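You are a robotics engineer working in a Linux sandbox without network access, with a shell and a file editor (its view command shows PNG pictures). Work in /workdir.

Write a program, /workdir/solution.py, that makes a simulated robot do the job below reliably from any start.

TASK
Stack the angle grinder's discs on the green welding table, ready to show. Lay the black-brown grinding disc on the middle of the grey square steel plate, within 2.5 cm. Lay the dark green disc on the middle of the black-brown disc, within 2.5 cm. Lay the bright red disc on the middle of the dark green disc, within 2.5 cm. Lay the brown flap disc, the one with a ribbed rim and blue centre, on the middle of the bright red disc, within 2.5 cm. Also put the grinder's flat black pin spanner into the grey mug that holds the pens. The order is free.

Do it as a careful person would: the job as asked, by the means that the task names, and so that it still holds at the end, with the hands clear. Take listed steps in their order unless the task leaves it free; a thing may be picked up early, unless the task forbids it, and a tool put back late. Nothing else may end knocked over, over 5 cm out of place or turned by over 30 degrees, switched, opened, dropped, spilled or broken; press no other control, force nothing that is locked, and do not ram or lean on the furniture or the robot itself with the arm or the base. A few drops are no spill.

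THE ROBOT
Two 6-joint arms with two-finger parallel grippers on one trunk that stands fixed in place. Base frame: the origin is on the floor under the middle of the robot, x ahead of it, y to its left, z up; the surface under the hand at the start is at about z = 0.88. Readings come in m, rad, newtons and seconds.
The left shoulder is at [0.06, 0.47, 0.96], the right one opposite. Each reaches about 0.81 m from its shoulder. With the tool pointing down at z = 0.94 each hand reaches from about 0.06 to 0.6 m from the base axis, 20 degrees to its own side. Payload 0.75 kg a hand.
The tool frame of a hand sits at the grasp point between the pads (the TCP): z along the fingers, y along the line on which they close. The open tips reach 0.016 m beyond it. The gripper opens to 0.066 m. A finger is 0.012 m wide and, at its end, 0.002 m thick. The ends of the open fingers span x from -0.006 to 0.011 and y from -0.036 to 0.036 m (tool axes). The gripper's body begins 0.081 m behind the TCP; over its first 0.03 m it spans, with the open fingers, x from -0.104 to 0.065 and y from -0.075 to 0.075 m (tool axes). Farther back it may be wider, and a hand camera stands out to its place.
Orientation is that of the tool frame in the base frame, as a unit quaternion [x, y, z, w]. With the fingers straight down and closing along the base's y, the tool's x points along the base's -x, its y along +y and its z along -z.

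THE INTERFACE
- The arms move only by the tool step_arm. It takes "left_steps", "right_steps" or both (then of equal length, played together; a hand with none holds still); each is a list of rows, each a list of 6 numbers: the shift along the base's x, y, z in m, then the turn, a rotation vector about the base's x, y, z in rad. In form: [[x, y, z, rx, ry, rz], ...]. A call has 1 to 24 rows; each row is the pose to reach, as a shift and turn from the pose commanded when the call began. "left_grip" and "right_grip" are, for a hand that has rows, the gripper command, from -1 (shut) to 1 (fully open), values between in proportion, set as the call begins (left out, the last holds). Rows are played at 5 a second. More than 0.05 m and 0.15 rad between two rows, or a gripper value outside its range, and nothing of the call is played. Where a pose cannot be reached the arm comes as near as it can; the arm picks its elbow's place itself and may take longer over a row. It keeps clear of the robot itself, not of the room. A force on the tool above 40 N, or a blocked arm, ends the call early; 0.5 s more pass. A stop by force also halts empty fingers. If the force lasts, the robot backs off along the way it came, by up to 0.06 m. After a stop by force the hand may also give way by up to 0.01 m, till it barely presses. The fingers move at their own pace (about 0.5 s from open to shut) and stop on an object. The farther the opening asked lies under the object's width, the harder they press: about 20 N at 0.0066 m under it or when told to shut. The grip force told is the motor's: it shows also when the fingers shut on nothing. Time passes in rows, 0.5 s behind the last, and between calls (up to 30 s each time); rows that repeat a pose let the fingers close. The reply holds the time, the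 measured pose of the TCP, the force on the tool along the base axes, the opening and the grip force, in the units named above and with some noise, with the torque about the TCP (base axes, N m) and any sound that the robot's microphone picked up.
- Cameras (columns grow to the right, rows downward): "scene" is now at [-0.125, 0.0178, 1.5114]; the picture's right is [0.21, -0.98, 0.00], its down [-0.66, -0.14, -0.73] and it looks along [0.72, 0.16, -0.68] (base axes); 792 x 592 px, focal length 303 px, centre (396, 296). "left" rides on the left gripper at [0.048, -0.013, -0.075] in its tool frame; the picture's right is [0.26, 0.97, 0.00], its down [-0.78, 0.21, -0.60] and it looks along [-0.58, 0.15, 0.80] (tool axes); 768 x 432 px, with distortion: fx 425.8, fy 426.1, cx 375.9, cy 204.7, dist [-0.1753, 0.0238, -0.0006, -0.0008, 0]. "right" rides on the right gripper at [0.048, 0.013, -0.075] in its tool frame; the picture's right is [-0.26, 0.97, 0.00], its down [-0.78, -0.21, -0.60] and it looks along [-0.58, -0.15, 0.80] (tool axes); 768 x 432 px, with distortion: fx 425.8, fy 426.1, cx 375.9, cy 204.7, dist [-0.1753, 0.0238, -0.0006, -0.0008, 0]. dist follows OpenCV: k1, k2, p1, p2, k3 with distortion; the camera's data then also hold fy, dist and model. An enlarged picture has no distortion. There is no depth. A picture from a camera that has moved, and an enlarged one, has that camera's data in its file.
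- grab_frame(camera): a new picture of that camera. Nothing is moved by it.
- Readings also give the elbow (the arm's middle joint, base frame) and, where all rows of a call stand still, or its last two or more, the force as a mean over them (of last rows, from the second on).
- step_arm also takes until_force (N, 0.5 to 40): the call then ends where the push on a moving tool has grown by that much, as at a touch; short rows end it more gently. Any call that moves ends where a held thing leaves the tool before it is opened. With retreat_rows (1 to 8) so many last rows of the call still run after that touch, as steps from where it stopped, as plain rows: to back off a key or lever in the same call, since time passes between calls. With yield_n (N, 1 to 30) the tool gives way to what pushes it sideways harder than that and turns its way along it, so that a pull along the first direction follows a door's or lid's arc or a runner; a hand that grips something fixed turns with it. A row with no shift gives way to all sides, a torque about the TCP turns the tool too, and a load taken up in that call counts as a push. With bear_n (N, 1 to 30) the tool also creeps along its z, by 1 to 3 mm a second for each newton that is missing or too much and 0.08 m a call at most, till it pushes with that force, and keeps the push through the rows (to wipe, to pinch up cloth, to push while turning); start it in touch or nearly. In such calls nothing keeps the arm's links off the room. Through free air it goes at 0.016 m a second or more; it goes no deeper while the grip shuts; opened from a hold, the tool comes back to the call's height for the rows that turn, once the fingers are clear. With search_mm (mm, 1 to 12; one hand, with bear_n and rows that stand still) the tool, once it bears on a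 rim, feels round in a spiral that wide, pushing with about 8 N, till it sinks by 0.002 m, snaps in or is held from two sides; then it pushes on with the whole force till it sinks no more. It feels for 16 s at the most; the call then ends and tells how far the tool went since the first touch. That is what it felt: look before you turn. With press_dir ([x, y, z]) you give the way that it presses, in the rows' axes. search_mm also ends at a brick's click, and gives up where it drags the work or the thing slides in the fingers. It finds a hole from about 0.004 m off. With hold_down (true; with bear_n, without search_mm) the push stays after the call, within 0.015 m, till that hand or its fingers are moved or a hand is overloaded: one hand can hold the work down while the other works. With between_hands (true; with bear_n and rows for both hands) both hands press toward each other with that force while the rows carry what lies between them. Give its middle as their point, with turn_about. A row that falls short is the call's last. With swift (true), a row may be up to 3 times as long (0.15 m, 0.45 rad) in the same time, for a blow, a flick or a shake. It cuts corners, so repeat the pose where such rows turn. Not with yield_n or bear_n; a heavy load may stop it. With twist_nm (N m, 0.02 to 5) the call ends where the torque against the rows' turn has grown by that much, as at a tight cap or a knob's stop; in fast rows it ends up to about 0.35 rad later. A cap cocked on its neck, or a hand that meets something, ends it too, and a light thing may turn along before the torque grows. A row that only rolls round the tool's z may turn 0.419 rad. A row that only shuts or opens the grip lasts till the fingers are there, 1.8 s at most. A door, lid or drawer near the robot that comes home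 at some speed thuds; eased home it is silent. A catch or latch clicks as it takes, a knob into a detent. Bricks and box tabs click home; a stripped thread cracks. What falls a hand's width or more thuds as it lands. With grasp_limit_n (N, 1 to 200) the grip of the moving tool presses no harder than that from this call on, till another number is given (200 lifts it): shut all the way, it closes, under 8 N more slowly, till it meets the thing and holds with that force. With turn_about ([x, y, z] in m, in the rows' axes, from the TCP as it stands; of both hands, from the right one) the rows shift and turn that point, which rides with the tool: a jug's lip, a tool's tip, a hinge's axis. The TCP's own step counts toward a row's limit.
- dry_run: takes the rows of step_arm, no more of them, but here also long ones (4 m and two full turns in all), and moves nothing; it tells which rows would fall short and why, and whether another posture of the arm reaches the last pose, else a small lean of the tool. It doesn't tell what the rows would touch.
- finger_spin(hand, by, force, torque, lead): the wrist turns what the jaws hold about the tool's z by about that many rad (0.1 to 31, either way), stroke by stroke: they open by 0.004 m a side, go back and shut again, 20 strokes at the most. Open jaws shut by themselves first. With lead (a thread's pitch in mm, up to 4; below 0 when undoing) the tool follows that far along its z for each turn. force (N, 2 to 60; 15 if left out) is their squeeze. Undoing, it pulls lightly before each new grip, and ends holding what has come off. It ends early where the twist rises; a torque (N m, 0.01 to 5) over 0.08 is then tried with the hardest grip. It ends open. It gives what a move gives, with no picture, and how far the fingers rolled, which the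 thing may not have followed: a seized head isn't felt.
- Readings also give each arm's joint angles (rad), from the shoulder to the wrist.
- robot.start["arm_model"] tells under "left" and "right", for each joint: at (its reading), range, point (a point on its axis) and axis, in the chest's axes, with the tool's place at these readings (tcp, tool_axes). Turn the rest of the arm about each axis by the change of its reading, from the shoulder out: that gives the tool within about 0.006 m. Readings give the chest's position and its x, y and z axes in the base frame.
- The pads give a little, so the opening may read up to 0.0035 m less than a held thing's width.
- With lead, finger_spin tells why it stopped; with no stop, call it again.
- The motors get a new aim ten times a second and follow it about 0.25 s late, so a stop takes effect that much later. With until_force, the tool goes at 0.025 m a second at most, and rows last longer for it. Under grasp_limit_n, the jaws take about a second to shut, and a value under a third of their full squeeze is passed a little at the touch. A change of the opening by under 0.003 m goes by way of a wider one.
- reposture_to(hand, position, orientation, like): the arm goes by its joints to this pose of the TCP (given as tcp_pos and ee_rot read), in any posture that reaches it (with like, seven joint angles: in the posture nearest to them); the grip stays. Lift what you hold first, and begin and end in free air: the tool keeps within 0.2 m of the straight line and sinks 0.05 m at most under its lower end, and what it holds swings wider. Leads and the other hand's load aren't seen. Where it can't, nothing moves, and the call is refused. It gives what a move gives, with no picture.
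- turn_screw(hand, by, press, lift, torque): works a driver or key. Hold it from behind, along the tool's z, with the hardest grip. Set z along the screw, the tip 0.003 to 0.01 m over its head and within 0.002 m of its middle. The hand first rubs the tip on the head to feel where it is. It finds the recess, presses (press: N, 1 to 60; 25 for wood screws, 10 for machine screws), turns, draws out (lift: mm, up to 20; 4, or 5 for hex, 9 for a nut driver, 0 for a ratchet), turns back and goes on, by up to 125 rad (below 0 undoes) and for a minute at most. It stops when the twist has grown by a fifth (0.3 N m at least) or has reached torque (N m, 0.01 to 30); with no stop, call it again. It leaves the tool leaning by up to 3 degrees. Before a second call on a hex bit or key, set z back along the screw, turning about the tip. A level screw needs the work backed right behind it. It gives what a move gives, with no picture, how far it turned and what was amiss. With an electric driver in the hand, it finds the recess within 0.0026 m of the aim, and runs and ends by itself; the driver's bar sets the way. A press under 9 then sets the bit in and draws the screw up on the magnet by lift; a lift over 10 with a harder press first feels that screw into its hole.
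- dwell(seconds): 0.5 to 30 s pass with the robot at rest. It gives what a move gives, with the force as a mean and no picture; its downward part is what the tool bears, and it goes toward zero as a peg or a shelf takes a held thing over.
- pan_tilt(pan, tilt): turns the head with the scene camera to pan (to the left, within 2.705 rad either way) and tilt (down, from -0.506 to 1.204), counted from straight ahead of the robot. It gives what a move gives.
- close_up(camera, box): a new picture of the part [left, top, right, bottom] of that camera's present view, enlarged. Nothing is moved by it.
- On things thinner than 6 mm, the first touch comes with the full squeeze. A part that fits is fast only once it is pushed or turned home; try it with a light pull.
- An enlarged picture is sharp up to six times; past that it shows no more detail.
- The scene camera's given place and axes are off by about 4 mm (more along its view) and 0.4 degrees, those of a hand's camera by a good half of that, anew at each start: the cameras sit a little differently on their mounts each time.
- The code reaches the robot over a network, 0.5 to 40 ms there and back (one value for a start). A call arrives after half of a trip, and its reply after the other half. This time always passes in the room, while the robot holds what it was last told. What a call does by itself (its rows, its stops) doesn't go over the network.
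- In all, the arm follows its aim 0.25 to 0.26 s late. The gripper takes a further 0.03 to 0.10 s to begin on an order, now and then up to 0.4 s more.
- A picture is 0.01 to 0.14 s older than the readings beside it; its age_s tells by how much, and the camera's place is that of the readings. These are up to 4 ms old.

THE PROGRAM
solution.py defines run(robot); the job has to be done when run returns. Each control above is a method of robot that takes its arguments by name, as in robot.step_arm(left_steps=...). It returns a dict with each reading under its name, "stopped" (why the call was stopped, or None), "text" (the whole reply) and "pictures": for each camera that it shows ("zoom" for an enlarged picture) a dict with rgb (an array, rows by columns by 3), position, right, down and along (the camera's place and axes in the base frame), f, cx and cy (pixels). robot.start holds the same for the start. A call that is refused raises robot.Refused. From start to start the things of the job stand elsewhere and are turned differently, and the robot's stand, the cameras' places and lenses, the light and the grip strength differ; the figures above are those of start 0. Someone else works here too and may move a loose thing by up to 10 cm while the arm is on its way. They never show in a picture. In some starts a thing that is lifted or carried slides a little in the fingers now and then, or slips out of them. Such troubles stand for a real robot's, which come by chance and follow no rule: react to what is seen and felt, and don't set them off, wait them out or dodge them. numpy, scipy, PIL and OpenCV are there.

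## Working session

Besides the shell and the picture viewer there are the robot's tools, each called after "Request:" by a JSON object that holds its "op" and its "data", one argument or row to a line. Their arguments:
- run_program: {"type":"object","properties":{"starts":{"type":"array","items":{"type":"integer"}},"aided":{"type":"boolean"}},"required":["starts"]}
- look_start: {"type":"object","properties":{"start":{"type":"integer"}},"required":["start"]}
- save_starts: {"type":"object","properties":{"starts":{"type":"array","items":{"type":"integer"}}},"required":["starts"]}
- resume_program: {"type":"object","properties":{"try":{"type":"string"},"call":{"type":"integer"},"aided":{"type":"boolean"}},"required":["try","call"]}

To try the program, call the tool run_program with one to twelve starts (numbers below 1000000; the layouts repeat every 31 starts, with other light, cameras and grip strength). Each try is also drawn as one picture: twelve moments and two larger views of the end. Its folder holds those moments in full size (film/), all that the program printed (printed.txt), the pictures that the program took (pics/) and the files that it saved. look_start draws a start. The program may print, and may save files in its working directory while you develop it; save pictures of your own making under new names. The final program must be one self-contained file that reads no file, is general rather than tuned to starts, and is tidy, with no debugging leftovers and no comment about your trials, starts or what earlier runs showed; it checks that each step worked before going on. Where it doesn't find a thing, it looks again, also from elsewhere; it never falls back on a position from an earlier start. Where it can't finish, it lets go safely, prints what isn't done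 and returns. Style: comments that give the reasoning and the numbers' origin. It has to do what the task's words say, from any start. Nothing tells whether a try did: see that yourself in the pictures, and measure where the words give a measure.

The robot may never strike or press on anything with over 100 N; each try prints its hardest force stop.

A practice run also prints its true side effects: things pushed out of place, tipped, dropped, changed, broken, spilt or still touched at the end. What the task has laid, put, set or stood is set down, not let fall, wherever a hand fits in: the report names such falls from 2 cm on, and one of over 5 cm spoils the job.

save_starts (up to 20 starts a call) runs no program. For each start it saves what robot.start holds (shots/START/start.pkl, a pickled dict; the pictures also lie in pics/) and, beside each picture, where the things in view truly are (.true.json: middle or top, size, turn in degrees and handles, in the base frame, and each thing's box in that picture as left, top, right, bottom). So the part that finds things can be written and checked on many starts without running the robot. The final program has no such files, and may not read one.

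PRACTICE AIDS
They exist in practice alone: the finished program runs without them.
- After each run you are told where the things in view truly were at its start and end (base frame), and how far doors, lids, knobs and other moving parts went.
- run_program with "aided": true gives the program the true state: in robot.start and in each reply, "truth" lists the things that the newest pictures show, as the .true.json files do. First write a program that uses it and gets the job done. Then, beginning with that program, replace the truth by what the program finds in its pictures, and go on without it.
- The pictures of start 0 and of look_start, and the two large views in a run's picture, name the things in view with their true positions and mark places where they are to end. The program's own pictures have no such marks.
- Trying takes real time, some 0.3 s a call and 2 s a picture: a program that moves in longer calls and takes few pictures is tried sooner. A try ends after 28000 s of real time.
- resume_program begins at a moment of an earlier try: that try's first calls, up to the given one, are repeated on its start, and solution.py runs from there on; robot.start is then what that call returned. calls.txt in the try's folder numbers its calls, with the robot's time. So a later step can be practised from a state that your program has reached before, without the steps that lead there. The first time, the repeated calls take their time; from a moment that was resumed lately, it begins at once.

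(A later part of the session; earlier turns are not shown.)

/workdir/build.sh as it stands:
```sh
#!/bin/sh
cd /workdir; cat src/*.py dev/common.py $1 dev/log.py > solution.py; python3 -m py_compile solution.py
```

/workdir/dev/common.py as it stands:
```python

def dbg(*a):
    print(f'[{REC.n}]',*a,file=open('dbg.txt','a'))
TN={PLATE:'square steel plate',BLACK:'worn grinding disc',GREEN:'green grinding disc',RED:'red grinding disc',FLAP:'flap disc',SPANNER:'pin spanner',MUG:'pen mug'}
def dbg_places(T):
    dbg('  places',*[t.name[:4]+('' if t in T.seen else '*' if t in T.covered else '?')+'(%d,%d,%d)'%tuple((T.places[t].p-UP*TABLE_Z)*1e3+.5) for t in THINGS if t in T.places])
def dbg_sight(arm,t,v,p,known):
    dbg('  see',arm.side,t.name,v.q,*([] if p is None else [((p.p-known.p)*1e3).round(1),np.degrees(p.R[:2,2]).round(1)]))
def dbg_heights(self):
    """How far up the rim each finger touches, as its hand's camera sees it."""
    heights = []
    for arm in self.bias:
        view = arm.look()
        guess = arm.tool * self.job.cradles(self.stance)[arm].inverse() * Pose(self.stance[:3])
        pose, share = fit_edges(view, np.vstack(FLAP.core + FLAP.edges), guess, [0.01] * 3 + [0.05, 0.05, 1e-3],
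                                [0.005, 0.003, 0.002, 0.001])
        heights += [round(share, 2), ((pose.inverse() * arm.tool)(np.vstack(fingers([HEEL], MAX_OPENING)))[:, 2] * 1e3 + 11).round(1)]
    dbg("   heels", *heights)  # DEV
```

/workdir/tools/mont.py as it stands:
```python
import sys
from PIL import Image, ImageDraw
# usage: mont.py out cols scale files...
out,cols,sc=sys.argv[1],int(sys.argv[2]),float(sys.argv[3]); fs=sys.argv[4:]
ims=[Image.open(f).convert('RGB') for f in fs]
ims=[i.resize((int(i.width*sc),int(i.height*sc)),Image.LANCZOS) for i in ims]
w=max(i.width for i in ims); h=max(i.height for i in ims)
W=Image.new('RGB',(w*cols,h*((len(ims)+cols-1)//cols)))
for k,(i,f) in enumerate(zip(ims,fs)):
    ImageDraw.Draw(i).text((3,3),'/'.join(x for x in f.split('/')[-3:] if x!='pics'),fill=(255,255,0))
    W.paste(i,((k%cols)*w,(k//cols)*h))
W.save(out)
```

```bash
cd /workdir && ./build.sh && wc -l src/*.py && grep -E 'FAKE|STEP|TROUBLE|fetch|carry|push|places' runs/034_start74/dbg.txt | cut -c1-220 | head -80
```

```text
  156 src/10_base.py
  299 src/20_vision.py
  308 src/30_arm.py
  163 src/40_table.py
  754 src/50_job.py
 1680 total
[6]   places stee(471,79,6) blac(337,315,5) dark(346,27,5) red (429,-327,6) flap(335,174,11) pin (424,-75,3) pen (606,-168,97)
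[22]   places stee(471,79,6) blac(337,315,5) dark(346,27,5) red (429,-327,6) flap(335,174,11) pin (424,-75,3) pen (606,-168,97)
[22] STEP black-brown disc 1
[22] FAKE move steel plate [-11.  21.   0.]
[22]  carry black-brown disc left cost 0.3 [0.46  0.1   0.891] leans 0.19 0.19 reach 0.516
[51]   places stee*(470,80,6) blac(460,102,11) dark(346,27,5) red (429,-327,6) flap(335,174,11) pin (424,-75,3) pen (606,-168,97)
[51] STEP black-brown disc 2
[51]  carry black-brown disc left cost 0.9 [0.4697 0.0799 0.891 ] leans 0.28 0.28 reach 0.518
[63] FAKE drop 0.0 [0.4752 0.1271 0.9111]
[65] TROUBLE fake drop
[72]   places stee*(469,80,6) blac(461,98,11) dark(346,27,5) red (429,-327,6) flap(335,174,11) pin (424,-75,3) pen (606,-168,97)
[72] STEP black-brown disc 3
[72]  carry black-brown disc left cost 1.3 [0.4691 0.0798 0.891 ] leans 0.28 0.28 reach 0.518
[96]   places stee*(469,80,6) blac(469,81,11) dark(346,27,5) red (429,-327,6) flap(335,174,11) pin (424,-75,3) pen (606,-168,97)
[96] STEP dark green disc 1
[96]  carry dark green disc left cost 0.9 [0.4695 0.0812 0.896 ] leans 0.28 0.28 reach 0.521
[121]   places stee*(469,80,6) blac*(469,81,11) dark(468,82,16) red (429,-327,6) flap(335,174,11) pin (424,-75,3) pen (606,-168,97)
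[121] STEP red disc 1
[121]  carry red disc right cost 0.1 [0.32  0.    0.886] leans 0.19 0.19 reach 0.511
[149]   places stee*(469,80,6) blac*(469,81,11) dark(468,82,16) red (320,0,6) flap(335,174,11) pin (424,-75,3) pen (606,-168,97)
[149] STEP red disc 2
[149]  carry red disc left cost 0.8 [0.4675 0.0824 0.902 ] leans 0.28 0.28 reach 0.520
[177]   places stee*(469,80,6) blac*(469,81,11) dark*(468,82,16) red (465,81,22) flap(335,174,11) pin (424,-75,3) pen (606,-168,97)
[177] STEP flap disc 1
[211] FAKE flap drop [0.3815 0.1415 0.925 ]
[211] TROUBLE fake drop
[220]   places stee*(469,80,6) blac*(469,81,11) dark*(468,82,16) red (465,81,22) flap(378,141,23) pin (424,-75,3) pen (606,-168,97)
[220] STEP flap disc 2
[220]  push left cost 1.1 0.066 [0.32  0.06  0.891] [ 0.4095  0.1849  0.8971 -2.1923 -0.122   0.0873  0.    ]
[235]   places stee*(469,80,6) blac*(469,81,11) dark*(468,82,16) red (465,81,22) flap(323,63,11) pin (424,-75,3) pen (606,-168,97)
[235] STEP flap disc 3
[298]   places stee*(469,80,6) blac*(469,81,11) dark*(468,82,16) red *(465,81,22) flap(465,84,33) pin (424,-75,3) pen (606,-168,97)
[298] STEP pin spanner 1
[317] FAKE drop 0.79 [ 0.4287 -0.1964  1.052 ]
[319] TROUBLE fake drop
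[327]   places stee*(469,80,6) blac*(469,81,11) dark*(468,82,16) red *(465,81,22) flap(465,84,33) pin (506,-189,3) pen (607,-168,97)
[327] STEP pin spanner 2
[330]  fetch 8.016245166818209 ('right', array([ 0.5279, -0.1948,  0.9024,  0.5641,  0.4705, -0.7437,  0.    ]), array([-0.0298,  0.0037,  0.    ]), array([-0.1437,  0.0092, -0.    ]))
[341]   places stee*(469,80,6) blac*(469,81,11) dark*(468,82,16) red *(465,81,22) flap(465,84,33) pin (500,-190,3) pen ?(607,-168,97)
[341] STEP pin spanner 3
[353] TROUBLE the right hand has no clear way
[357]   places stee*(469,80,6) blac*(469,81,11) dark*(468,82,16) red *(465,81,22) flap(465,84,33) pin (500,-190,3) pen ?(607,-168,97)
[357] STEP pin spanner 4
[369] TROUBLE the right hand has no clear way
[373]   places stee*(469,80,6) blac*(469,81,11) dark*(468,82,16) red *(465,81,22) flap(465,84,33) pin (500,-190,3) pen ?(607,-168,97)
[373] STEP pin spanner 5
[385] TROUBLE the right hand has no clear way
[389]   places stee*(469,80,6) blac*(469,81,11) dark*(468,82,16) red *(465,81,22) flap(465,84,33) pin (500,-190,3) pen ?(607,-168,97)
[389] STEP pin spanner 6
[401] TROUBLE the right hand has no clear way
[405]   places stee*(469,80,6) blac*(469,81,11) dark*(468,82,16) red *(465,81,22) flap(465,84,33) pin (500,-190,3) pen ?(607,-168,97)
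[405] STEP pin spanner 7
[417] TROUBLE the right hand has no clear way
[421]   places stee*(469,80,6) blac*(469,81,11) dark*(468,82,16) red *(465,81,22) flap(465,84,33) pin (500,-190,3) pen ?(607,-168,97)
[421] STEP pin spanner 8
[433] TROUBLE the right hand has no clear way
[437]   places stee*(469,80,6) blac*(469,81,11) dark*(468,82,16) red *(465,81,22) flap(465,84,33) pin (500,-190,3) pen ?(607,-168,97)
[437] STEP pin spanner 9
[449] TROUBLE the right hand has no clear way
[453]   places stee*(469,80,6) blac*(469,81,11) dark*(468,82,16) red *(465,81,22) flap(465,84,33) pin (500,-190,3) pen ?(607,-168,97)
```

```bash
cd /workdir && cat src/50_job.py
```

```text
# ---------------------------------------------------------------- the job

CENTRED, ALLOWED = 0.015, 0.023     # a disc farther off than the first is laid again; the task allows 0.025
MIDDLE = np.array([0.3, 0.0, TABLE_Z])      # both hands reach here with ease
TRIES = 9                           # for each thing

# Leans of a pinching hand, and what it costs to pick with each. Leaning lengthens the reach, but
# from about 0.35 rad on too little of the 10 mm wide tips lies against a 5 mm disc, and it slips.
LEANS = {0.1: 0.0, 0.19: 0.0, 0.28: 0.5, 0.38: 9.0, 0.48: np.inf, 0.58: np.inf}
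# The same for the open hands that hold the flap disc between them. Past 0.6 rad they touch its rim
# so high up that it creeps out from between them.
CRADLE_LEANS = {0.48: 0.2, 0.54: 0.0, 0.6: 0.1, 0.66: 1.2, 0.73: 3.5}

# The tool's poses in the thing's frame as it is picked and laid, and the width between the fingers.
Carry = namedtuple("Carry", "cost arm pick lay width")


def pinches(thing, side, lean):
    """Tool poses in a thing's frame that all hold it alike, the finger tips level with its underside.

    A grinding disc is wider than the hand opens, so one finger goes into its bore and the other
    outside its rim. Its weight then hangs on the line between them and does not turn it.
    """
    if thing is SPANNER:
        yaws, middles = [np.pi * (side > 0)], [np.array([-0.005, 0, 0])]
    else:
        yaws = np.radians(np.arange(0, 360, 15))
        middles = heading(yaws + side * np.pi / 2) * (thing.radius + BORE) / 2
    return [leaning(TOE, middle - 0.005 * np.cos(lean) * heading(yaw) - UP * thing.height, yaw, lean)
            for yaw, middle in zip(yaws, middles)]


def cradle(centre, yaw, lean, gap=0.0):
    """The pose in which the open finger tips stand at the flap disc's rim, level with its underside."""
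    back = np.sqrt(FLAP.radius ** 2 - (MAX_OPENING / 2) ** 2) + (TOE - HEEL)[0] * np.cos(lean) + 0.002 + gap
    return leaning(TOE, centre - UP * FLAP.height - back * heading(yaw), yaw, lean)


def pusher(place, way, axes, opening, floor):
    """The tool pose with these axes whose fingers stand on a floor and just touch the flap disc from behind."""
    points = np.vstack([np.linspace(a, b, 20) for corners in fingers(FINGER_OUTLINE, opening)
                        for a, b in zip(corners, corners[1:])]) @ axes.T
    z = floor - points[:, 2].min()
    low = points[points[:, 2] + z < place(-FLAP.radius * way @ place.R)[2]]
    across = np.cross(UP, way)
    aside = np.mean(low @ across)
    back = np.max(low @ way + np.sqrt(np.maximum(FLAP.radius ** 2 - (low @ across - aside) ** 2, 0)))
    return Pose(np.r_[(place.p - back * way - aside * across)[:2], z], axes)


def hanging(foot, azimuth, tilt=0.0):
    """The spanner's pose foot down, its upper face to the hand, its head tilted that way too."""
    out = heading(azimuth)
    R = turn(np.cross(out, UP) * tilt) @ np.column_stack([-UP, np.cross(out, UP), -out])
    return Pose(foot - R @ FOOT, R)


class Job:
    def __init__(self, robot):
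        self.robot = robot
        self.arms = [Arm(robot, "left"), Arm(robot, "right")]
        self.table = Table(robot)
        self.tries = Counter()
        self.spanner_in = False
        self.put_back = None        # while something is held: how to set it down safely

    # ------------------------------------------------------------ moving and looking

    def route(self, arm, begin, goal, load=()):
        """Poses that lead to the goal and keep clear of the mug, the one tall thing in reach."""
        posts = self.table.posts([MUG])
        least = min(0.005, *(clearance(pose, arm.opening, posts, load) - 0.001 for pose in (begin, goal)))
        for detour in ([0, 0, 0], [-0.05, 0, 0], [-0.1, 0, 0], [-0.15, 0, 0], [-0.05, 0, 0.08], [-0.1, 0, 0.15]):
            way = [blend(begin, goal, share).shifted(detour) for share in (0.25, 0.75) if any(detour)] + [goal]
            try:
                path = [arm.plan(begin)[-1]]
                for pose in way:
                    path += arm.plan(pose, q=path[-1])
            except Trouble:
                continue
            if all(clearance(arm.true_tool(q, arm.errors), arm.opening, posts, load) >= least for q in path):
                return way
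        raise Trouble("the %s hand has no clear way" % arm.side)

    def travel(self, arm, goal, **options):
        arm.move(*self.route(arm, arm.tool, goal), **options)

    def park(self):
        for arm in self.arms:
            if np.linalg.norm(arm.tool.p - arm.parked.p) > 0.03:
                if arm.tool.p[2] < TABLE_Z + 0.06:
                    arm.withdraw()
                self.travel(arm, arm.parked, pace=0.036, opening=MAX_OPENING)

    def viewpoint(self, arm, thing, twist=0.0):
        """The cost of the best pose that has a thing between the open fingers' tips in the picture, and that pose."""
        point = self.table.places[thing].p
        shown_at = [-0.045 if thing is SPANNER else -0.025, 0, 0.088]   # the spanner must show from end to end
        ahead, posts, options = bearing(point - arm.shoulder), self.table.posts(), []
        for lean in (0.0, 0.2, 0.38, 0.55):     # a steep view measures best, a leaning hand reaches farther
            for turned in (0.0, 0.4, -0.4, 0.8, -0.8, 1.4, -1.4):
                pose = leaning(shown_at, point, ahead + turned, lean)
                options.append((arm.cost(pose, MAX_OPENING, posts) + 2 * lean + 2 * abs(turned - twist), pose))
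        return cheapest(options)

    def sight(self, arm, thing, again=None):
        """Where the hand's camera finds a thing, for the first time or again near a pose.

        A first sight of a thing that lies as the scene camera saw it also calibrates the arm.
        """
        known, view = again or self.table.places[thing], arm.look()
        # Seen this close and flat, colours wash out, so the edges decide.
        pose, _ = locate(view, thing, known, tilt=0.02 if thing is SPANNER else 0.05, least=0)
        dbg_sight(arm, thing, view, pose, known)  # DEV
        if pose is None or apart(pose.p, known.p) > 0.03:
            raise Trouble("the %s is not where it was" % thing.name)
        agrees = np.all(abs(np.r_[pose.p - known.p, tilt_of(pose) - tilt_of(known)]) < [0.01, 0.01, 0.004, 0.08, 0.08, 1])
        if not again and (agrees or len(arm.sightings) < 3):
            seen = view.pose.inverse() * pose
            arm.calibrate(seen, known, thing is SPANNER)
            pose = arm.true_camera(arm.q, arm.errors) * seen
        return level(pose) if is_level(pose) else pose

    def inspect(self, arm, thing, twist=None):
        if twist is None:       # from another side at each try, as sheen may hide a thing from one
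            twist = 0.4 * (self.tries[thing] % 3 - 1)
        self.travel(arm, self.viewpoint(arm, thing, twist)[1], opening=MAX_OPENING)
        return self.sight(arm, thing)

    def calibrate(self, arm):
        """Shows the hand three flat things, with the wrist turned a different way for each."""
        things = sorted(self.table.seen & set(STACK), key=lambda t: apart(self.table.places[t].p, arm.shoulder))
        things = [t for t in things if self.viewpoint(arm, t)[0] < 6] * 5
        # Each new try skips the thing at which the last one failed.
        for thing, twist in list(zip(things[self.tries[arm] - 1:], (0.8, -0.4, 0.4)))[len(arm.sightings):]:
            self.inspect(arm, thing, -twist * np.sign(arm.shoulder[1]))

    def search(self, thing):
        """Looks for a thing that the survey missed: closer with the scene camera, then with each hand."""
        spots = [np.array([x, y, TABLE_Z + thing.height]) for y in np.linspace(-0.45, 0.45, 6) for x in (0.3, 0.48)]
        if thing in self.table.places:
            spots.sort(key=lambda spot: apart(spot, self.table.places[thing].p))
        for by_hand in (False, True):
            for spot in spots:
                if by_hand:
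                    arm = min(self.arms, key=lambda arm: apart(arm.shoulder, spot))
                    self.travel(arm, leaning([-0.09, 0, 0.23], spot, bearing(spot - arm.shoulder), 0.1))
                    view = arm.look()
                    self.park()
                else:
                    view = self.table.close_up(spot, np.array([0.2, 0.17]), 0.02)
                pose, mark = locate(view, thing, Pose(spot), (0.17, 0.12), 0.015, 0.1)
                dbg("  search", thing.name, by_hand, spot, view.q)  # DEV
                if self.table.plausible(thing, pose, mark):
                    self.table.places[thing] = pose
                    return
        self.tries[thing] += TRIES // 2
        raise Trouble("the %s is nowhere to be seen" % thing.name)

    def place_of(self, thing):
        if thing not in self.table.seen | self.table.covered:
            self.search(thing)
        return self.table.places[thing]

    # ------------------------------------------------------------ carrying with one hand

    def plan_carry(self, thing, place, goal, arms):
        """The easiest way for one of these arms to take a thing from a place to a goal."""
        best = Carry(np.inf, None, None, None, None)
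        # A little chance in the choice keeps a retry from repeating what has failed.
        chance = np.random.default_rng(self.tries[thing])
        spread = 0.7 * (self.tries[thing] > 2)
        width = 0.022 if thing is SPANNER else thing.radius - BORE

        def easiest(arm, end, poses):
            beside = self.table.beside(thing, end.p)
            costs = [arm.cost(end * pose, width + 0.016, beside) + spread * chance.random() for pose in poses]
            return min(costs), poses[np.argmin(costs)]

        for arm, side in product(arms, (-1, 1)):
            picks, lays = ({lean: easiest(arm, end, pinches(thing, side, lean)) for lean in LEANS}
                           for end in (place, goal))
            # If the hand leans more to lay, the thing lands edge first and turns flat between the fingers.
            for first, last in product(LEANS, LEANS):
                cost = picks[first][0] + LEANS[first] + lays[last][0] + (6 + 30 * (last - first)) * (last - first)
                if 0 <= last - first < 0.35 and cost < best.cost:
                    best = Carry(cost, arm, picks[first][1], lays[last][1], width)
        return best

    def pick(self, arm, thing, pinch, width):
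        """Pinches a thing and leaves the hand down; gives the thing's pose, and a list for the way back."""
        place = self.inspect(arm, thing)
        self.travel(arm, (place * pinch).shifted(UP * 0.045), opening=width + 0.016)
        arm.move((place * pinch).shifted(UP * 0.02), pace=0.01, within=0.002)
        closer = self.sight(arm, thing, place)
        if apart(closer.p, place.p) > 0.012:
            raise Trouble("the %s has moved" % thing.name)
        grasp = closer * pinch
        arm.move(grasp.shifted(UP * (thing.height + 0.004)), pace=0.005, within=0.0015)
        # Off the table nothing may be there to stop the fingers, so they don't feel for it.
        height = arm.lower(grasp, 0.004 if on_table(thing, closer.p) else 0.0)
        dbg("  touch", thing.name, "lean %.2f" % np.linalg.norm(split(grasp)[4:]), round(height * 1e3, 1))  # DEV
        if height > max(thing.height - 0.001, 0.0045):
            raise Trouble("a finger came down on top of the " + thing.name)
        trail = [arm.tool]
        self.put_back = lambda: self.retrace(arm, trail)
        self.table.handled.append(thing)
        arm.grip(0)
        self.check_hold(arm, thing, width)
        return closer, trail

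    def check_hold(self, arm, thing, width):
        dbg("  hold", thing.name, arm.opening, arm.force)  # DEV
        if abs(arm.opening - width) > 0.005:
            raise Trouble("the %s is not between the fingers" % thing.name)

    def release(self, arm, goal, beyond):
        """Sets a pinched thing down and lets it go."""
        arm.lower(goal, beyond)
        self.put_back = None
        arm.grip(arm.opening + 0.011)       # half the bore: the inner finger stays clear of its far side
        arm.withdraw()

    def retrace(self, arm, trail):
        """Takes a thing back the way it came, if it is still held."""
        arm.grip(0)
        if arm.opening < 0.01:
            return arm.withdraw()
        arm.move(*trail[:0:-1], trail[0].shifted(UP * 0.01), pace=0.02)
        self.release(arm, trail[0], 0.006)

    def carry(self, thing, goal, plan):
        if plan.arm is None:
            raise Trouble("no hand can take the %s there" % thing.name)
        arm = plan.arm
        dbg(" carry", thing.name, arm.side, "cost %.1f" % plan.cost, goal.p, "leans %.2f %.2f" % (np.linalg.norm(split(plan.pick)[4:]), np.linalg.norm(split(plan.lay)[4:])), "reach %.3f" % np.linalg.norm((goal * plan.lay)(WRIST) - arm.shoulder))  # DEV
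        place, trail = self.pick(arm, thing, plan.pick, plan.width)
        # Carried low, a thing that slips has not far to fall.
        clear = self.table.highest(thing, np.linspace(place.p, goal.p, 20)) + thing.height + 0.015
        lifted = arm.tool.shifted(UP * max(clear - place.p[2], 0.015))
        arm.move(lifted, pace=0.008, free=False)
        trail.append(lifted)
        self.check_hold(arm, thing, plan.width)
        dip = thing.radius * (np.linalg.norm(split(plan.lay)[4:]) - np.linalg.norm(split(plan.pick)[4:]))
        above = (goal * plan.lay).shifted(UP * (clear + dip - goal.p[2]))
        way = self.route(arm, lifted, above, [np.r_[plan.pick.inverse().p, thing.radius]])
        arm.move(*way, pace=0.025, within=0.003)
        trail += way
        self.check_hold(arm, thing, plan.width)
        self.release(arm, goal * plan.lay, goal.p[2] - TABLE_Z)

    def move_disc(self, disc, goal):
        """Carries a grinding disc to its goal, or to where the other hand takes over, if that is easier."""
        place = self.table.places[disc]
        direct = self.plan_carry(disc, place, goal, self.arms)
        options = [(direct.cost, goal, direct)]
        giver, taker = sorted(self.arms, key=lambda arm: -apart(arm.shoulder, goal.p))
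        spots = self.table.free_spots(disc, MIDDLE) if direct.cost > 4 else []
        for spot in spots[:12] + spots[12:72:5]:
            first = self.plan_carry(disc, place, Pose(spot), [giver])
            second = self.plan_carry(disc, Pose(spot), goal, [taker])
            options.append((first.cost + second.cost + 2, Pose(spot), first))
        self.carry(disc, *cheapest(options)[1:])

    # ------------------------------------------------------------ the flap disc, with both hands

    def cradles(self, stance, gap=0.0):
        """Both hands' poses for a stance: the disc's place, the left hand's yaw and each hand's lean."""
        return {arm: cradle(stance[:3], stance[3] + np.pi * i, stance[4 + i], gap) for i, arm in enumerate(self.arms)}

    def plan_stance(self, centre):
        """The cost of the easiest stance with the flap disc at a place, and that stance."""
< truncated lines 275-474 >
...e lesser turn is preferred.
        pose, share = max(fits, key=lambda fit: fit[1] - 0.3 * np.linalg.norm(turn_vector(fit[0].R)))
        dbg("  in hand", [round(f[1], 2) for f in fits], (pose.p * 1e3).round(1), np.degrees(turn_vector(pose.R)).round(1))  # DEV
        if share < 0.7:
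            raise Trouble("the spanner hangs askew")
        return pinch.inverse() * tips * pose * tips.inverse()

    def put_spanner(self):
        """Pinches the spanner's head with the hand leaning 45 degrees; half a roll then hangs it foot down."""
        arm = min(self.arms, key=lambda arm: apart(arm.shoulder, self.place_of(MUG).p))
        view, mug = self.look_into_mug(arm)
        if self.spanner_in and SPANNER not in self.table.seen:
            return
        self.spanner_in = False
        azimuth, slot = self.choose_slot(arm, mug, pen_caps(view, mug))
        if SPANNER not in self.table.seen:
            self.park()
        # The tips take the head 4 mm from its lower edge, which leaves it 12 mm to slide.
        pinch = leaning(TOE, np.array([-0.047, 0, -SPANNER.height]), 0, np.pi / 4)
        if self.head_cost(arm, self.place_of(SPANNER), pinch) > 5:
            return self.turn_spanner(arm, pinch)
        _, trail = self.pick(arm, SPANNER, pinch, HEAD)
        # The foot swings out sideways on the way, so first lift it above the stack.
        trail.append(arm.tool.shifted(UP * 0.05))
        held = pinch.inverse()

        def tool_for(foot, tilt=0.0):
            return hanging(foot, azimuth, tilt) * held.inverse()

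        rolled = tool_for(mug.p - 0.16 * heading(azimuth))
        arm.move(trail[-1], pace=0.012, free=False)
        arm.move(rolled)
        trail.append(rolled)
        held = self.spanner_in_hand(arm, pinch)
        again = self.table.zoom_on(MUG, self.table.places[MUG], 0.001)
        if again is None or apart(self.table.scene.at_height(again, TABLE_Z + MUG.height).p,
                                  self.table.places[MUG].p) > 0.006:
            raise Trouble("the mug has moved")
        # Over the pens, then just over the rim, the mug is measured past the spanner.
        arm.move(tool_for(mug.p - 0.09 * heading(azimuth) + UP * (PENS_ABOVE + 0.018)))
        trail.append(arm.tool)
        for height in (PENS_ABOVE + 0.018, 0.016):
            arm.move(tool_for(mug.p + slot + UP * height), pace=0.012, within=0.0015)
            trail.append(arm.tool)
            mug = self.rim_past_spanner(arm, held, mug)
        arm.move(tool_for(mug.p + slot + UP * 0.012), pace=0.004, within=0.0012)
        # The head tilts out as the foot goes down, so that it comes to lean on the rim and not on a pen.
        tilt = np.clip((MUG_INSIDE - 0.0055 + slot @ heading(azimuth)) / MUG_DEPTH, 0.07, 0.2)
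        for depth, share in ((0.012, 0), (0.045, 0.6), (0.07, 1), (MUG_DEPTH, 1)):
            goal = tool_for(mug.p + slot - UP * depth, tilt * share)
            arm.move(goal, pace=0.007)
            dbg("  in", depth, ((arm.tool.p - goal.p) * 1e3).round(1), arm.force)  # DEV
            if depth < 0.07 and arm.tool.p[2] - goal.p[2] > 0.007:
                raise Trouble("the spanner caught on the mug")
        self.put_back = None
        arm.grip(arm.opening + 0.012)
        arm.move(arm.tool.shifted(-0.05 * arm.tool.R[:, 2]), pace=0.01)
        self.look_into_mug(arm)

    def rim_past_spanner(self, arm, held, mug):
        """Checks that the spanner is still held; gives the mug's pose from the rim that shows past it."""
        self.check_hold(arm, SPANNER, HEAD)
        view = arm.look()
        spanner = arm.tool * held
        view.hide(spanner([[x, y * half, z] for x, half in ((-0.059, 0.021), (-0.04, 0.021), (0.06, 0.012))
                           for y in (-1, 1) for z in (0, -0.004)]))
        pose, share = fit_edges(view, np.vstack(MUG.core + MUG.edges), mug, [0.01, 0.01, 0.002, 1e-3, 1e-3, 1e-3],
                                [0.007, 0.004, 0.002, 0.001])
        dbg("  rim", round(share, 2), ((pose.p - mug.p) * 1e3).round(1))  # DEV
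        if share < 0.3:
            raise Trouble("the mug is not under the spanner")
        return pose

    def head_cost(self, arm, place, pinch):
        posts = self.table.posts(without=[SPANNER])
        return arm.cost(place * pinch, 0.056, posts[posts[:, 2] > place.p[2] - 0.001])

    def turn_spanner(self, arm, pinch):
        """Lays the spanner on a free spot with its head to the arm, holding it by the shaft."""
        self.park()
        place, options = self.table.places[SPANNER], [(np.inf, None, Carry(np.inf, None, None, None, None))]
        spots = self.table.free_spots(SPANNER, MIDDLE + [0.05, 0.4 * arm.shoulder[1], 0])
        for spot, turned in product(spots[:100:5], (0, 0.8, -0.8)):
            goal = Pose(spot, turn(UP * (bearing(spot - arm.shoulder) + turned)))
            plan = self.plan_carry(SPANNER, place, goal, self.arms)
            options.append((3 * self.head_cost(arm, goal, pinch) + plan.cost, goal, plan))
        cost, goal, plan = cheapest(options)
        if cost < 12:
            self.carry(SPANNER, goal, plan)
        else:
            self.fetch_spanner()

    def fetch_spanner(self):
        """Rakes the spanner into the open with the finger tips, from where no hand can pinch it."""
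        table, opening = self.table, 0.014
        # It may lie on the 5 mm sheet under the mug, so it is taken to be half of that up.
        place = table.scene.at_height(table.places[SPANNER], top_of([SPANNER]) + 0.0025)
        shifts = [(spot - place.p) * [1, 1, 0] for spot in table.free_spots(SPANNER, [MIDDLE[0] + 0.06, place.p[1]])
                  if table.highest(SPANNER, np.linspace(place.p, spot, 12)[4:]) == TABLE_Z]
        # Of the mug only its body counts: the leaning fingers pass under the handle.
        posts = np.vstack([table.posts(STACK), [*table.places[MUG].p + UP * PENS_ABOVE, MUG.radius + 0.003]])
        options = [(np.inf, None, None, None)]
        for arm, shift, x, behind, lean, turned in product(self.arms, shifts[:1], np.linspace(-0.05, 0.05, 5),
                                                           (0, 0.021, 0.03), (0.4, 0.6, 0.88), (-0.5, 0, 0.5)):
            tips, yaw = place([x, 0, 0]) - behind * unit(shift), bearing(place.p - arm.shoulder) + turned
            first, last = leaning(TOE, tips, yaw, lean), leaning(TOE, tips + shift, yaw, 0.4)
            on_top = tee(0.008)(*place.inverse()(tips)[:2])     # there the tips mostly slide off
            cost = arm.cost(first, opening, posts) + arm.cost(last, opening, posts) + 8 * on_top + 30 * abs(x)
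            options.append((cost, arm, first, last))
        cost, arm, first, last = cheapest(options)
        dbg(" fetch", cost, arm and (arm.side, split(first), place.inverse()(first(TOE)), shifts[0]))  # DEV
        if cost == np.inf:
            raise Trouble("no hand gets to the spanner")
        above = first.shifted(UP * 0.012)
        self.travel(arm, above.shifted(-0.07 * first.R[:, 2]), opening=opening)
        arm.move(above, pace=0.012, within=0.002)
        # Aimed 3 mm under the table, the tips follow it down off the sheet, pressing with 12 N at most.
        sunk = UP * (TABLE_Z - 0.003 - place.p[2])
        arm.move(first.shifted(sunk), last.shifted(sunk), pace=0.008, free=False)
        arm.move(last.shifted(0.008 * unit(first.p - last.p)), free=False)

    # ------------------------------------------------------------ the whole

    def next_step(self):
        """Looks at the table with the hands away and does one thing that is left; tells if there was one."""
        self.park()
        self.table.survey(THINGS)
        if SPANNER in self.table.seen:
            self.spanner_in = False
        left = [thing for thing in (self.wrong_disc(), None if self.spanner_in else SPANNER)
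                if thing and self.tries[thing] < TRIES]
        if not left:
            return False
        uncalibrated = [arm for arm in self.arms if len(arm.sightings) < 3 and self.tries[arm] < 3]
        for arm in uncalibrated:
            self.tries[arm] += 1
            self.calibrate(arm)
            self.park()
        if not uncalibrated:
            self.tries[left[0]] += 1
            dbg("STEP", left[0].name, self.tries[left[0]])  # DEV
            self.put_spanner() if left[0] is SPANNER else self.stack(left[0])
        return True

    def recover(self):
        """Sets down what is held, and opens the hands."""
        put_back, self.put_back = self.put_back, None
        if put_back:
            put_back()
        for arm in self.arms:
            if arm.opening < 0.052 and arm.tool.p[2] < TABLE_Z + 0.06:
                arm.grip(arm.opening + 0.011)

    def report(self):
        disc = self.wrong_disc()
        for missing in STACK[STACK.index(disc):] if disc else []:
            print("Not done: the %s is not in its place in the stack." % missing.name)
        if not self.spanner_in:
            print("Not done: the pin spanner was not seen in the mug.")
        if self.spanner_in and not disc:
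            print("Done: the four discs are stacked on the plate and the pin spanner stands in the mug.")


class Squeeze:
    """The flap disc held between both hands' open fingers.

    The arms are soft: for each millimetre that the hands aim into the rim, they press with about 1.5 N.
    """

    LIGHT, FIRM = 0.003, 0.006

    def __init__(self, job, offsets, stance):
        self.job, self.stance = job, stance
        self.offsets = offsets      # how each hand finds the disc off the stance's place
        self.bias = {arm: np.zeros(3) for arm in offsets}   # makes up for how the press bends the arm
        self.depth = 0.0            # how far into the rim the hands aim
        self.seat = 0.0             # how far into it they get

    def step(self, stance, rows):
        """Moves to a stance; gives how far each hand is off its place."""
        self.stance = stance
        move_together({arm: pose.shifted(self.offsets[arm] + self.bias[arm])
                       for arm, pose in self.job.cradles(stance, -self.depth).items()}, rows)
        misses = {arm: arm.tool(HEEL) - pose(HEEL) - self.offsets[arm] for arm, pose in self.job.cradles(stance).items()}
        left, right = misses.values()
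        self.seat = (left - right) @ heading(stance[3]) / 2
        dbg("   sq", stance[:4].round(3), "depth %.1f seat %.1f" % (self.depth * 1e3, self.seat * 1e3), *[(m * 1e3).round(1) for m in misses.values()], *["%.3f:%.0f" % (np.linalg.norm(a.tool(WRIST) - a.shoulder), np.linalg.norm(a.force)) for a in misses])  # DEV
        return misses

    def press(self, stance):
        """The firmest press with which, friction added, the force readings stay 4 N short of the 40 N stop."""
        friction = max(arm.friction(pose) for arm, pose in self.job.cradles(stance).items())
        return np.clip((35 - friction) / 1700, 0.004, self.FIRM)

    def steady(self, misses):
        """Shifts the aims so that the disc keeps level and on course."""
        common = np.mean(list(misses.values()), axis=0)
        for arm, miss in misses.items():
            self.bias[arm] = self.bias[arm] - 0.6 * np.r_[common[:2], miss[2]]

    def close_in(self, stance):
        """Seats all four fingers on the rim. They touch it 6 mm up its 11, so none may hover."""
        self.depth = -0.001
        for _ in range(10):
            off = {arm: miss[2] for arm, miss in self.step(stance, 3).items() if abs(miss[2]) > 0.0013}
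            if not off and self.depth > 0:
                if abs(self.seat) > 0.003:
                    raise Trouble("the flap disc is not between the hands")
                return
            self.depth = -0.001 if off else 0.0045
            for arm, height in off.items():
                self.bias[arm] = self.bias[arm] - UP * (0.8 * height + 0.0005)
        raise Trouble("the fingers do not get down beside the flap disc")

    def take(self, toward):
        """Lifts the disc a little.

        The fingers slide on some stretches of its uneven rim, about 5 degrees long. So the hold is
        tried with a light press first, and moved on round the rim if the disc stays behind.
        """
        first = self.stance
        for turned, press in ((0, self.LIGHT), (7, self.LIGHT), (-4, self.LIGHT), (3, 0.0045), (9, self.FIRM)):
            down = first + [0, 0, 0, np.copysign(1, toward) * np.radians(turned), 0, 0]
            up = down + [0, 0, 0.012, 0, 0, 0]
            if turned:
                self.depth = -0.007
                for stance in (self.stance, up, down):
                    self.step(stance, 3)
            self.close_in(down)
            seated, bias = self.seat, dict(self.bias)
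            self.depth = seated + min(press, self.press(up))
            self.step(down, 2)
            for stage in np.linspace(down, up, 4)[1:]:
                self.steady(self.step(stage, 2))
            self.depth = seated + self.press(up)
            self.step(up, 2)
            if self.seat - seated < 0.0015:
                return
            self.bias = bias
        raise Trouble("the fingers slide off the flap disc")

    def go(self, stance, stride):
        """Carries the disc in strides; after each it is checked for, and the press restored."""
        change = stance - self.stance
        count = int(max(np.linalg.norm(change[:3]) / stride, abs(change[3:]).max() / 0.12)) + 1
        for stage in np.linspace(self.stance, stance, count + 1)[1:]:
            seated = self.seat
            self.depth = seated + self.press(stage)
            self.steady(self.step(stage, 2 + int(stride / 0.012)))
            if self.seat - seated > 0.0025 or self.seat > 0.005:
                raise Trouble("the flap disc has slipped from the hands")
        dbg_heights(self)  # DEV

    def set_down(self, at_most):
        """Lowers the disc till it bears, then eases the press and draws the hands away."""
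        before = None
        for _ in range(int(at_most / 0.003) + 1):
            if self.depth - self.seat < 0.002:      # nothing is held
                break
            behind = np.array([miss[2] for miss in self.step(self.stance - [0, 0, 0.003, 0, 0, 0], 2).values()])
            if behind.max() > 0.009 or (before is not None and behind.min() > 0.003 and min(behind - before) > 0.0018):
                break
            before = behind
        rest = {arm: arm.tool.shifted(UP * 0.001) for arm in self.bias}
        move_together(rest, 3)
        for back, up in ((0.012, 0.003), (0.03, 0.05)):
            move_together({arm: pose.shifted(UP * up - back * unit(pose.R[:, 2] * [1, 1, 0]))
                           for arm, pose in rest.items()}, 4)


def run(robot):
    job = Job(robot)
    for _ in range(6 * TRIES):
        try:
            job.recover()
            if not job.next_step():
                break
        except (Trouble, robot.Refused) as trouble:
            0 and print("Looking again:", trouble)
            dbg("TROUBLE", trouble)  # DEV
    job.report()
```

```bash
cd /workdir && sed -n 272,478p src/50_job.py
```

```text
    def plan_stance(self, centre):
        """The cost of the easiest stance with the flap disc at a place, and that stance."""
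        posts, options = self.table.beside(FLAP, centre), []

        def cost(arm, yaw, lean):
            close, wide = cradle(centre, yaw, lean), cradle(centre, yaw, lean, 0.012)
            # Where friction shows as more than 25 N, the hands cannot press firmly.
            return (max(arm.cost(close, MAX_OPENING, posts), arm.cost(wide, MAX_OPENING, posts))
                    + max(arm.friction(close) - 25, 0) ** 2 / 3 + CRADLE_LEANS[lean])

        for yaw in np.radians(np.arange(-140, -39, 5)):
            left, right = ({lean: cost(arm, yaw + np.pi * i, lean) for lean in CRADLE_LEANS}
                           for i, arm in enumerate(self.arms))
            # Leans that add up to 1.07 rad keep the hands' brackets apart.
            options += [(left[a] + right[b], np.r_[centre, yaw, a, b]) for a, b in product(left, right) if a + b > 1.07]
        return cheapest(options)

    def reach_rim(self, arm, yaw, lean):
        """Sets the open fingers on the table just short of the flap disc; gives its place as this hand finds it."""
        place = self.table.places[FLAP]
        self.travel(arm, cradle(place.p + UP * 0.045, yaw, lean, 0.04), opening=MAX_OPENING)
        centre = self.sight(arm, FLAP).p
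        if apart(centre, place.p) > 0.02:
            raise Trouble("the flap disc has moved")
        ready = cradle(centre, yaw, lean, 0.008)
        arm.move(ready.shifted(UP * 0.04), ready.shifted(UP * 0.012), pace=0.012, within=0.002)
        height = arm.lower(ready, 0.006) if on_table(FLAP, place.p) else 0.001
        dbg("  touch flap", arm.side, "lean %.2f" % lean, round(height * 1e3, 1))  # DEV
        if height > 0.007:
            raise Trouble("a finger came down on something beside the flap disc")
        return centre + UP * height

    def carry_flap(self, goal):
        """Lifts the flap disc between both hands: no finger fits its hole, and no hand spans it."""
        (cost, first), (cost_there, last) = self.plan_stance(self.table.places[FLAP].p), self.plan_stance(goal.p)
        dbg(" flap", round(cost, 1), first, round(cost_there, 1), last)  # DEV
        if cost + cost_there == np.inf:
            raise Trouble("the two hands cannot both reach the flap disc")
        found = {arm: self.reach_rim(arm, first[3] + np.pi * i, first[4 + i]) for i, arm in enumerate(self.arms)}
        first[:3] = np.mean(list(found.values()), axis=0)
        hold = Squeeze(self, {arm: centre - first[:3] for arm, centre in found.items()}, first)
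        self.put_back = lambda: hold.set_down(0.05)
        self.table.handled.append(FLAP)
        hold.take(last[3] - first[3])
        clear = self.table.highest(FLAP, np.linspace(first[:3], last[:3], 20)) + FLAP.height + 0.012
        hold.go(np.r_[first[:2], max(clear, hold.stance[2]), hold.stance[3:]], 0.012)
        hold.go(np.r_[last[:2], clear, last[3:]], 0.04)
        hold.go(np.r_[last[:2], last[2] + 0.004, last[3:]], 0.005)
        self.put_back = None
        hold.set_down(goal.p[2] - TABLE_Z + 0.005)

    def plan_push(self, spot, floor):
        """The cost, arm, opening and first pose of the easiest push of the flap disc to a spot.

        Open fingers keep it on course, but both touch it only if the hand leans along the way.
        """
        place = self.table.places[FLAP]
        shift, posts = (spot - place.p) * [1, 1, 0], self.table.posts(without=[FLAP])
        posts, options = posts[posts[:, 2] > floor + 0.002], []
        for arm, lean in product(self.arms, (0.15, 0.35, 0.55)):
            for yaw, opening in ((bearing(shift), MAX_OPENING), (bearing(-shift), MAX_OPENING),
                                 (bearing(place.p - arm.shoulder), 0.0)):
                pose = pusher(place, unit(shift), leaning(TOE, place.p, yaw, lean).R, opening, floor)
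                cost = max(arm.cost(pose.shifted(by), opening, posts) for by in (-0.01 * unit(shift), shift))
                options.append((cost + 40 * np.linalg.norm(shift) * (opening == 0), arm, opening, pose))
        return cheapest(options)

    def push_flap(self, spot, floor):
        """Slides the flap disc to a spot, the finger tips at the height of the floor that it lies on."""
        cost, arm, opening, pose = self.plan_push(spot, floor)
        dbg(" push", arm.side, "cost %.1f" % cost, opening, spot, split(pose))  # DEV
        if cost == np.inf:
            raise Trouble("no hand gets behind the flap disc")
        place = self.table.places[FLAP]
        shift, found = (spot - place.p) * [1, 1, 0], self.inspect(arm, FLAP)
        pose = pose.shifted((found.p - place.p) * [1, 1, 0])
        ready = pose.shifted(-0.01 * unit(shift))
        self.travel(arm, ready.shifted(UP * 0.055), opening=opening, within=0.003)
        arm.move(ready.shifted(UP * 0.006), pace=0.01, within=0.002)
        if arm.lower(ready, -0.0015) > 0.004:
            raise Trouble("a finger came down on something beside the flap disc")
        arm.move(pose.shifted(shift), pace=0.008, free=False)
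        arm.move(arm.tool.shifted(-0.012 * unit(shift)), pace=0.005, free=False)

    def better_spot(self, cost_here):
        """Where to push the flap disc so that both hands reach it more easily, or None."""
        centre, room = self.table.places[FLAP].p, self.table.room(FLAP)
        best = (cost_here - 1.0, None)
        for spot in self.table.free_spots(FLAP, (centre + MIDDLE) / 2)[:120]:
            way = room(np.linspace(centre, spot, 20))
            # Where it starts close to something, it must not come closer.
            if apart(spot, centre) < 0.01 or np.any(way < np.minimum(np.maximum.accumulate(way) - 0.004, FLAP.radius)):
                continue
            cost = 0.3 * self.plan_push(spot, TABLE_Z)[0] + 4 * apart(spot, centre)
            if cost < best[0]:
                best = cheapest([best, (cost + self.plan_stance(spot)[0], spot)])
        return best[1]

    def move_flap(self, goal):
        """Takes the next step toward the flap disc lying at a goal. One that leans is first pushed down."""
        place = self.table.places[FLAP]
        if is_level(place) and not on_table(FLAP, place.p):
            if apart(place.p, goal.p) < FLAP.radius + 0.01:
                return self.push_flap(goal.p, goal.p[2] - FLAP.height)
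            return self.carry_flap(goal)
        cost = self.plan_stance(place.p)[0] if is_level(place) else np.inf
        spot = self.better_spot(cost) if cost > 3 else None
        if spot is None:
            return self.carry_flap(goal)
        self.push_flap(spot, TABLE_Z)

    # ------------------------------------------------------------ the stack

    def wrong_disc(self):
        """The lowest disc that does not lie on the middle of what belongs under it."""
        places, present = self.table.places, self.table.seen | self.table.covered
        for under, disc in zip(STACK, STACK[1:]):
            limit = CENTRED if self.tries[disc] < TRIES - 3 else ALLOWED
            if under not in self.table.covered or disc not in present or apart(places[disc].p, places[under].p) > limit:
                return disc
        return None

    def lying_on(self, thing):
        """The uppermost disc that lies on a thing, wholly or in part."""
        for other in self.table.handled[::-1]:
            if other is thing:
                break
            posts = self.table.posts([thing])
            gaps = np.linalg.norm(posts[:, :2] - self.table.places[other].p[:2], axis=1) - posts[:, 3]
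            if other in STACK and gaps.min() < other.radius - 0.004:
                return self.lying_on(other) or other
        return None

    def set_aside(self, disc):
        spots = self.table.free_spots(disc, MIDDLE)
        if not spots:
            raise Trouble("there is no room to set the %s aside" % disc.name)
        self.bring(disc, Pose(spots[0]))

    def bring(self, disc, goal):
        if disc is FLAP:
            self.move_flap(goal)
        else:
            self.move_disc(disc, goal)

    def stack(self, disc):
        """Takes the next step toward a disc lying on the middle of the one before it."""
        under = STACK[STACK.index(disc) - 1]
        goal = Pose(self.place_of(under).p + UP * disc.height)
        self.place_of(disc)
        in_the_way = self.lying_on(disc) or self.lying_on(under)
        if in_the_way not in (None, disc):
            self.set_aside(in_the_way)
        else:
            self.bring(disc, goal)

    # ------------------------------------------------------------ the spanner

    def look_into_mug(self, arm):
        """The view from above the mug and its pose; the hand is rolled over, its camera on top."""
        known = self.place_of(MUG)
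        azimuth = bearing(known.p - arm.shoulder) + 0.2     # straight ahead the wrist cannot roll that far
        eye = known.p + UP * 0.19 - 0.015 * heading(azimuth)
        self.travel(arm, leaning(arm.mount.p, eye, azimuth + np.pi, -0.9), opening=MAX_OPENING)
        view = arm.look()
        mug, _ = locate(view, MUG, known, tilt=0.001, least=0)
        dbg_sight(arm, MUG, view, mug, known)  # DEV
        if mug is None or apart(mug.p, known.p) > 0.025:
            raise Trouble("the mug is not where it was")
        self.spanner_in = rim_hidden(view, mug) > 0.008     # a third of the shaft's width
        dbg("  rim hidden", rim_hidden(view, mug))  # DEV
        return view, mug

    def choose_slot(self, arm, mug, caps):
        """The azimuth and the offset from the mug's middle that keep the spanner farthest from pens and wall."""
        ahead, options = bearing(mug.p - arm.shoulder), []
        caps = np.vstack([caps, [1, 1, 0]])
        for turned in np.radians([9, -9, 14, -14, 20, -20, 28, -28]):
            out, across = heading(ahead + turned), heading(ahead + turned + np.pi / 2)
            for near in np.arange(0.008, 0.028, 0.001):
                for aside in np.arange(-0.014, 0.0141, 0.001):
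                    behind, beside = caps @ out + near, abs(caps @ across - aside)
                    shaft = np.hypot(behind - 0.0015, np.maximum(beside - 0.011, 0)).min()
                    # Head and fingers are wider, but by the pens' tops they lean away from them.
                    head = np.hypot(np.maximum(behind + 0.004, 0), np.maximum(beside - 0.026, 0)).min()
                    wall = MUG_INSIDE - np.hypot(near + 0.0015, abs(aside) + 0.011)
                    # To brush the wall does no harm, to brush a pen tips it.
                    options.append((min(shaft, head, wall + 0.002) - 0.003 * abs(turned),
                                    ahead + turned, aside * across - near * out))
        dbg("  slot", np.degrees(ahead), max(options, key=lambda option: option[0]), len(caps))  # DEV
        return max(options, key=lambda option: option[0])[1:]

    def spanner_in_hand(self, arm, pinch):
        """The spanner's pose in the tool frame, measured against the table: it may slide, or turn about the tips."""
        self.check_hold(arm, SPANNER, HEAD)
        view, tips = arm.look(), Pose(pinch(TOE))
        view.pose = tips.inverse() * pinch * arm.mount
        outline = SPANNER.core[0]
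        edges = outline[outline[:, 0] > -0.058] - np.r_[tips.p, np.zeros(6)]    # the head's end shines
        fits = [fit_edges(view, edges, Pose(np.zeros(3), turn([0, sag, 0])), [0.005, 0.001, 4e-4, 0.02, 0.15, 0.03],
                          [0.007, 0.004, 0.002, 0.001]) for sag in (0, -0.12, 0.25, 0.4, 0.6)]
        # Turned edge-on to the camera, the outline fits any straight edge, so the lesser turn is preferred.
        pose, share = max(fits, key=lambda fit: fit[1] - 0.3 * np.linalg.norm(turn_vector(fit[0].R)))
        dbg("  in hand", [round(f[1], 2) for f in fits], (pose.p * 1e3).round(1), np.degrees(turn_vector(pose.R)).round(1))  # DEV
        if share < 0.7:
            raise Trouble("the spanner hangs askew")
```

```bash
cd /workdir && sed -n '/^\[327\]/,/^\[357\]/p' runs/034_start74/dbg.txt | cut -c1-250; sed -n 325,345p runs/034_start74/calls.txt | cut -c1-250; ls runs/034_start74/pics | sed -n '1,400p' | grep -E '^3(2|3|4)' | grep png; cat tools/show.py
```

```text
[327]    under red disc (0.0,) None
[327]    under dark green disc (0.0,) None
[327]    under black-brown disc (0.0,) None
[327]    under steel plate (12.6,) None
[327]   places stee*(469,80,6) blac*(469,81,11) dark*(468,82,16) red *(465,81,22) flap(465,84,33) pin (506,-189,3) pen (607,-168,97)
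[327] STEP pin spanner 2
[329]   see right pen mug (0.41, 0.82) [ 3.3 -2.7 -1.2] [ 0. -0.]
[329]   rim hidden 0.0
[329]   slot 28.416208990498326 (0.011172663097969942, 0.3388767751395202, array([-0.0201, -0.0092, -0.    ])) 95
[330]  fetch 8.016245166818209 ('right', array([ 0.5279, -0.1948,  0.9024,  0.5641,  0.4705, -0.7437,  0.    ]), array([-0.0298,  0.0037,  0.    ]), array([-0.1437,  0.0092, -0.    ]))
[340] survey 0.27 {'flap ': 0.93, 'pin s': 0.89}
[341]    under red disc (0.0,) None
[341]    under dark green disc (0.0,) None
[341]    under black-brown disc (0.0,) None
[341]    under steel plate (12.1,) None
[341]   places stee*(469,80,6) blac*(469,81,11) dark*(468,82,16) red *(465,81,22) flap(465,84,33) pin (500,-190,3) pen ?(607,-168,97)
[341] STEP pin spanner 3
[342]   search pen mug False [ 0.48  -0.09   0.977] (0.04,)
[343]   search pen mug False [ 0.48  -0.27   0.977] (0.01,)
[344]   search pen mug False [0.48  0.09  0.977] (0.03,)
[345]   search pen mug False [ 0.48  -0.45   0.977] (0.02,)
[346]   search pen mug False [ 0.3   -0.09   0.977] (0.04,)
[347]   search pen mug False [ 0.3   -0.27   0.977] (0.03,)
[348]   search pen mug False [0.3   0.09  0.977] (0.04,)
[349]   search pen mug False [ 0.3   -0.45   0.977] (0.03,)
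[350]   search pen mug False [0.48  0.27  0.977] (0.23,)
[351]   search pen mug False [0.3   0.27  0.977] (0.07,)
[352]   search pen mug False [0.48  0.45  0.977] (0.23,)
[353]   search pen mug False [0.3   0.45  0.977] (0.07,)
[353] TROUBLE the right hand has no clear way
[356] survey 0.27 {'flap ': 0.93, 'pin s': 0.9}
[357]    under red disc (0.0,) None
325 482.9 s close_up
326 482.9 s close_up
327 487.8 s close_up
328 493.4 s step_arm
329 493.4 s grab_frame
330 499.1 s step_arm
331 503.3 s step_arm
332 505.2 s step_arm
333 506.8 s step_arm
334 509.4 s step_arm
335 510.7 s step_arm
336 513.1 s step_arm
337 516.2 s step_arm
338 520.2 s step_arm
339 520.2 s close_up
340 520.2 s close_up
341 525.1 s close_up
342 525.2 s close_up
343 525.3 s close_up
344 525.4 s close_up
345 525.5 s close_up
320_left.png
321_right.png
335_zoom.png
336_zoom.png
337_zoom.png
340_right.png
343_right.png
347_right.png
# usage: show.py out cols scale run:n,n,n run:n
import subprocess
exec(open('/workdir/tools/lib.py').read())
fs=[]
for a in sys.argv[4:]:
    run,ns=a.split(':'); m=picmap(run); fs+=[m[int(n)] for n in ns.split(',')]
subprocess.run(['python3','/workdir/tools/mont.py',*sys.argv[1:4],*fs])
```

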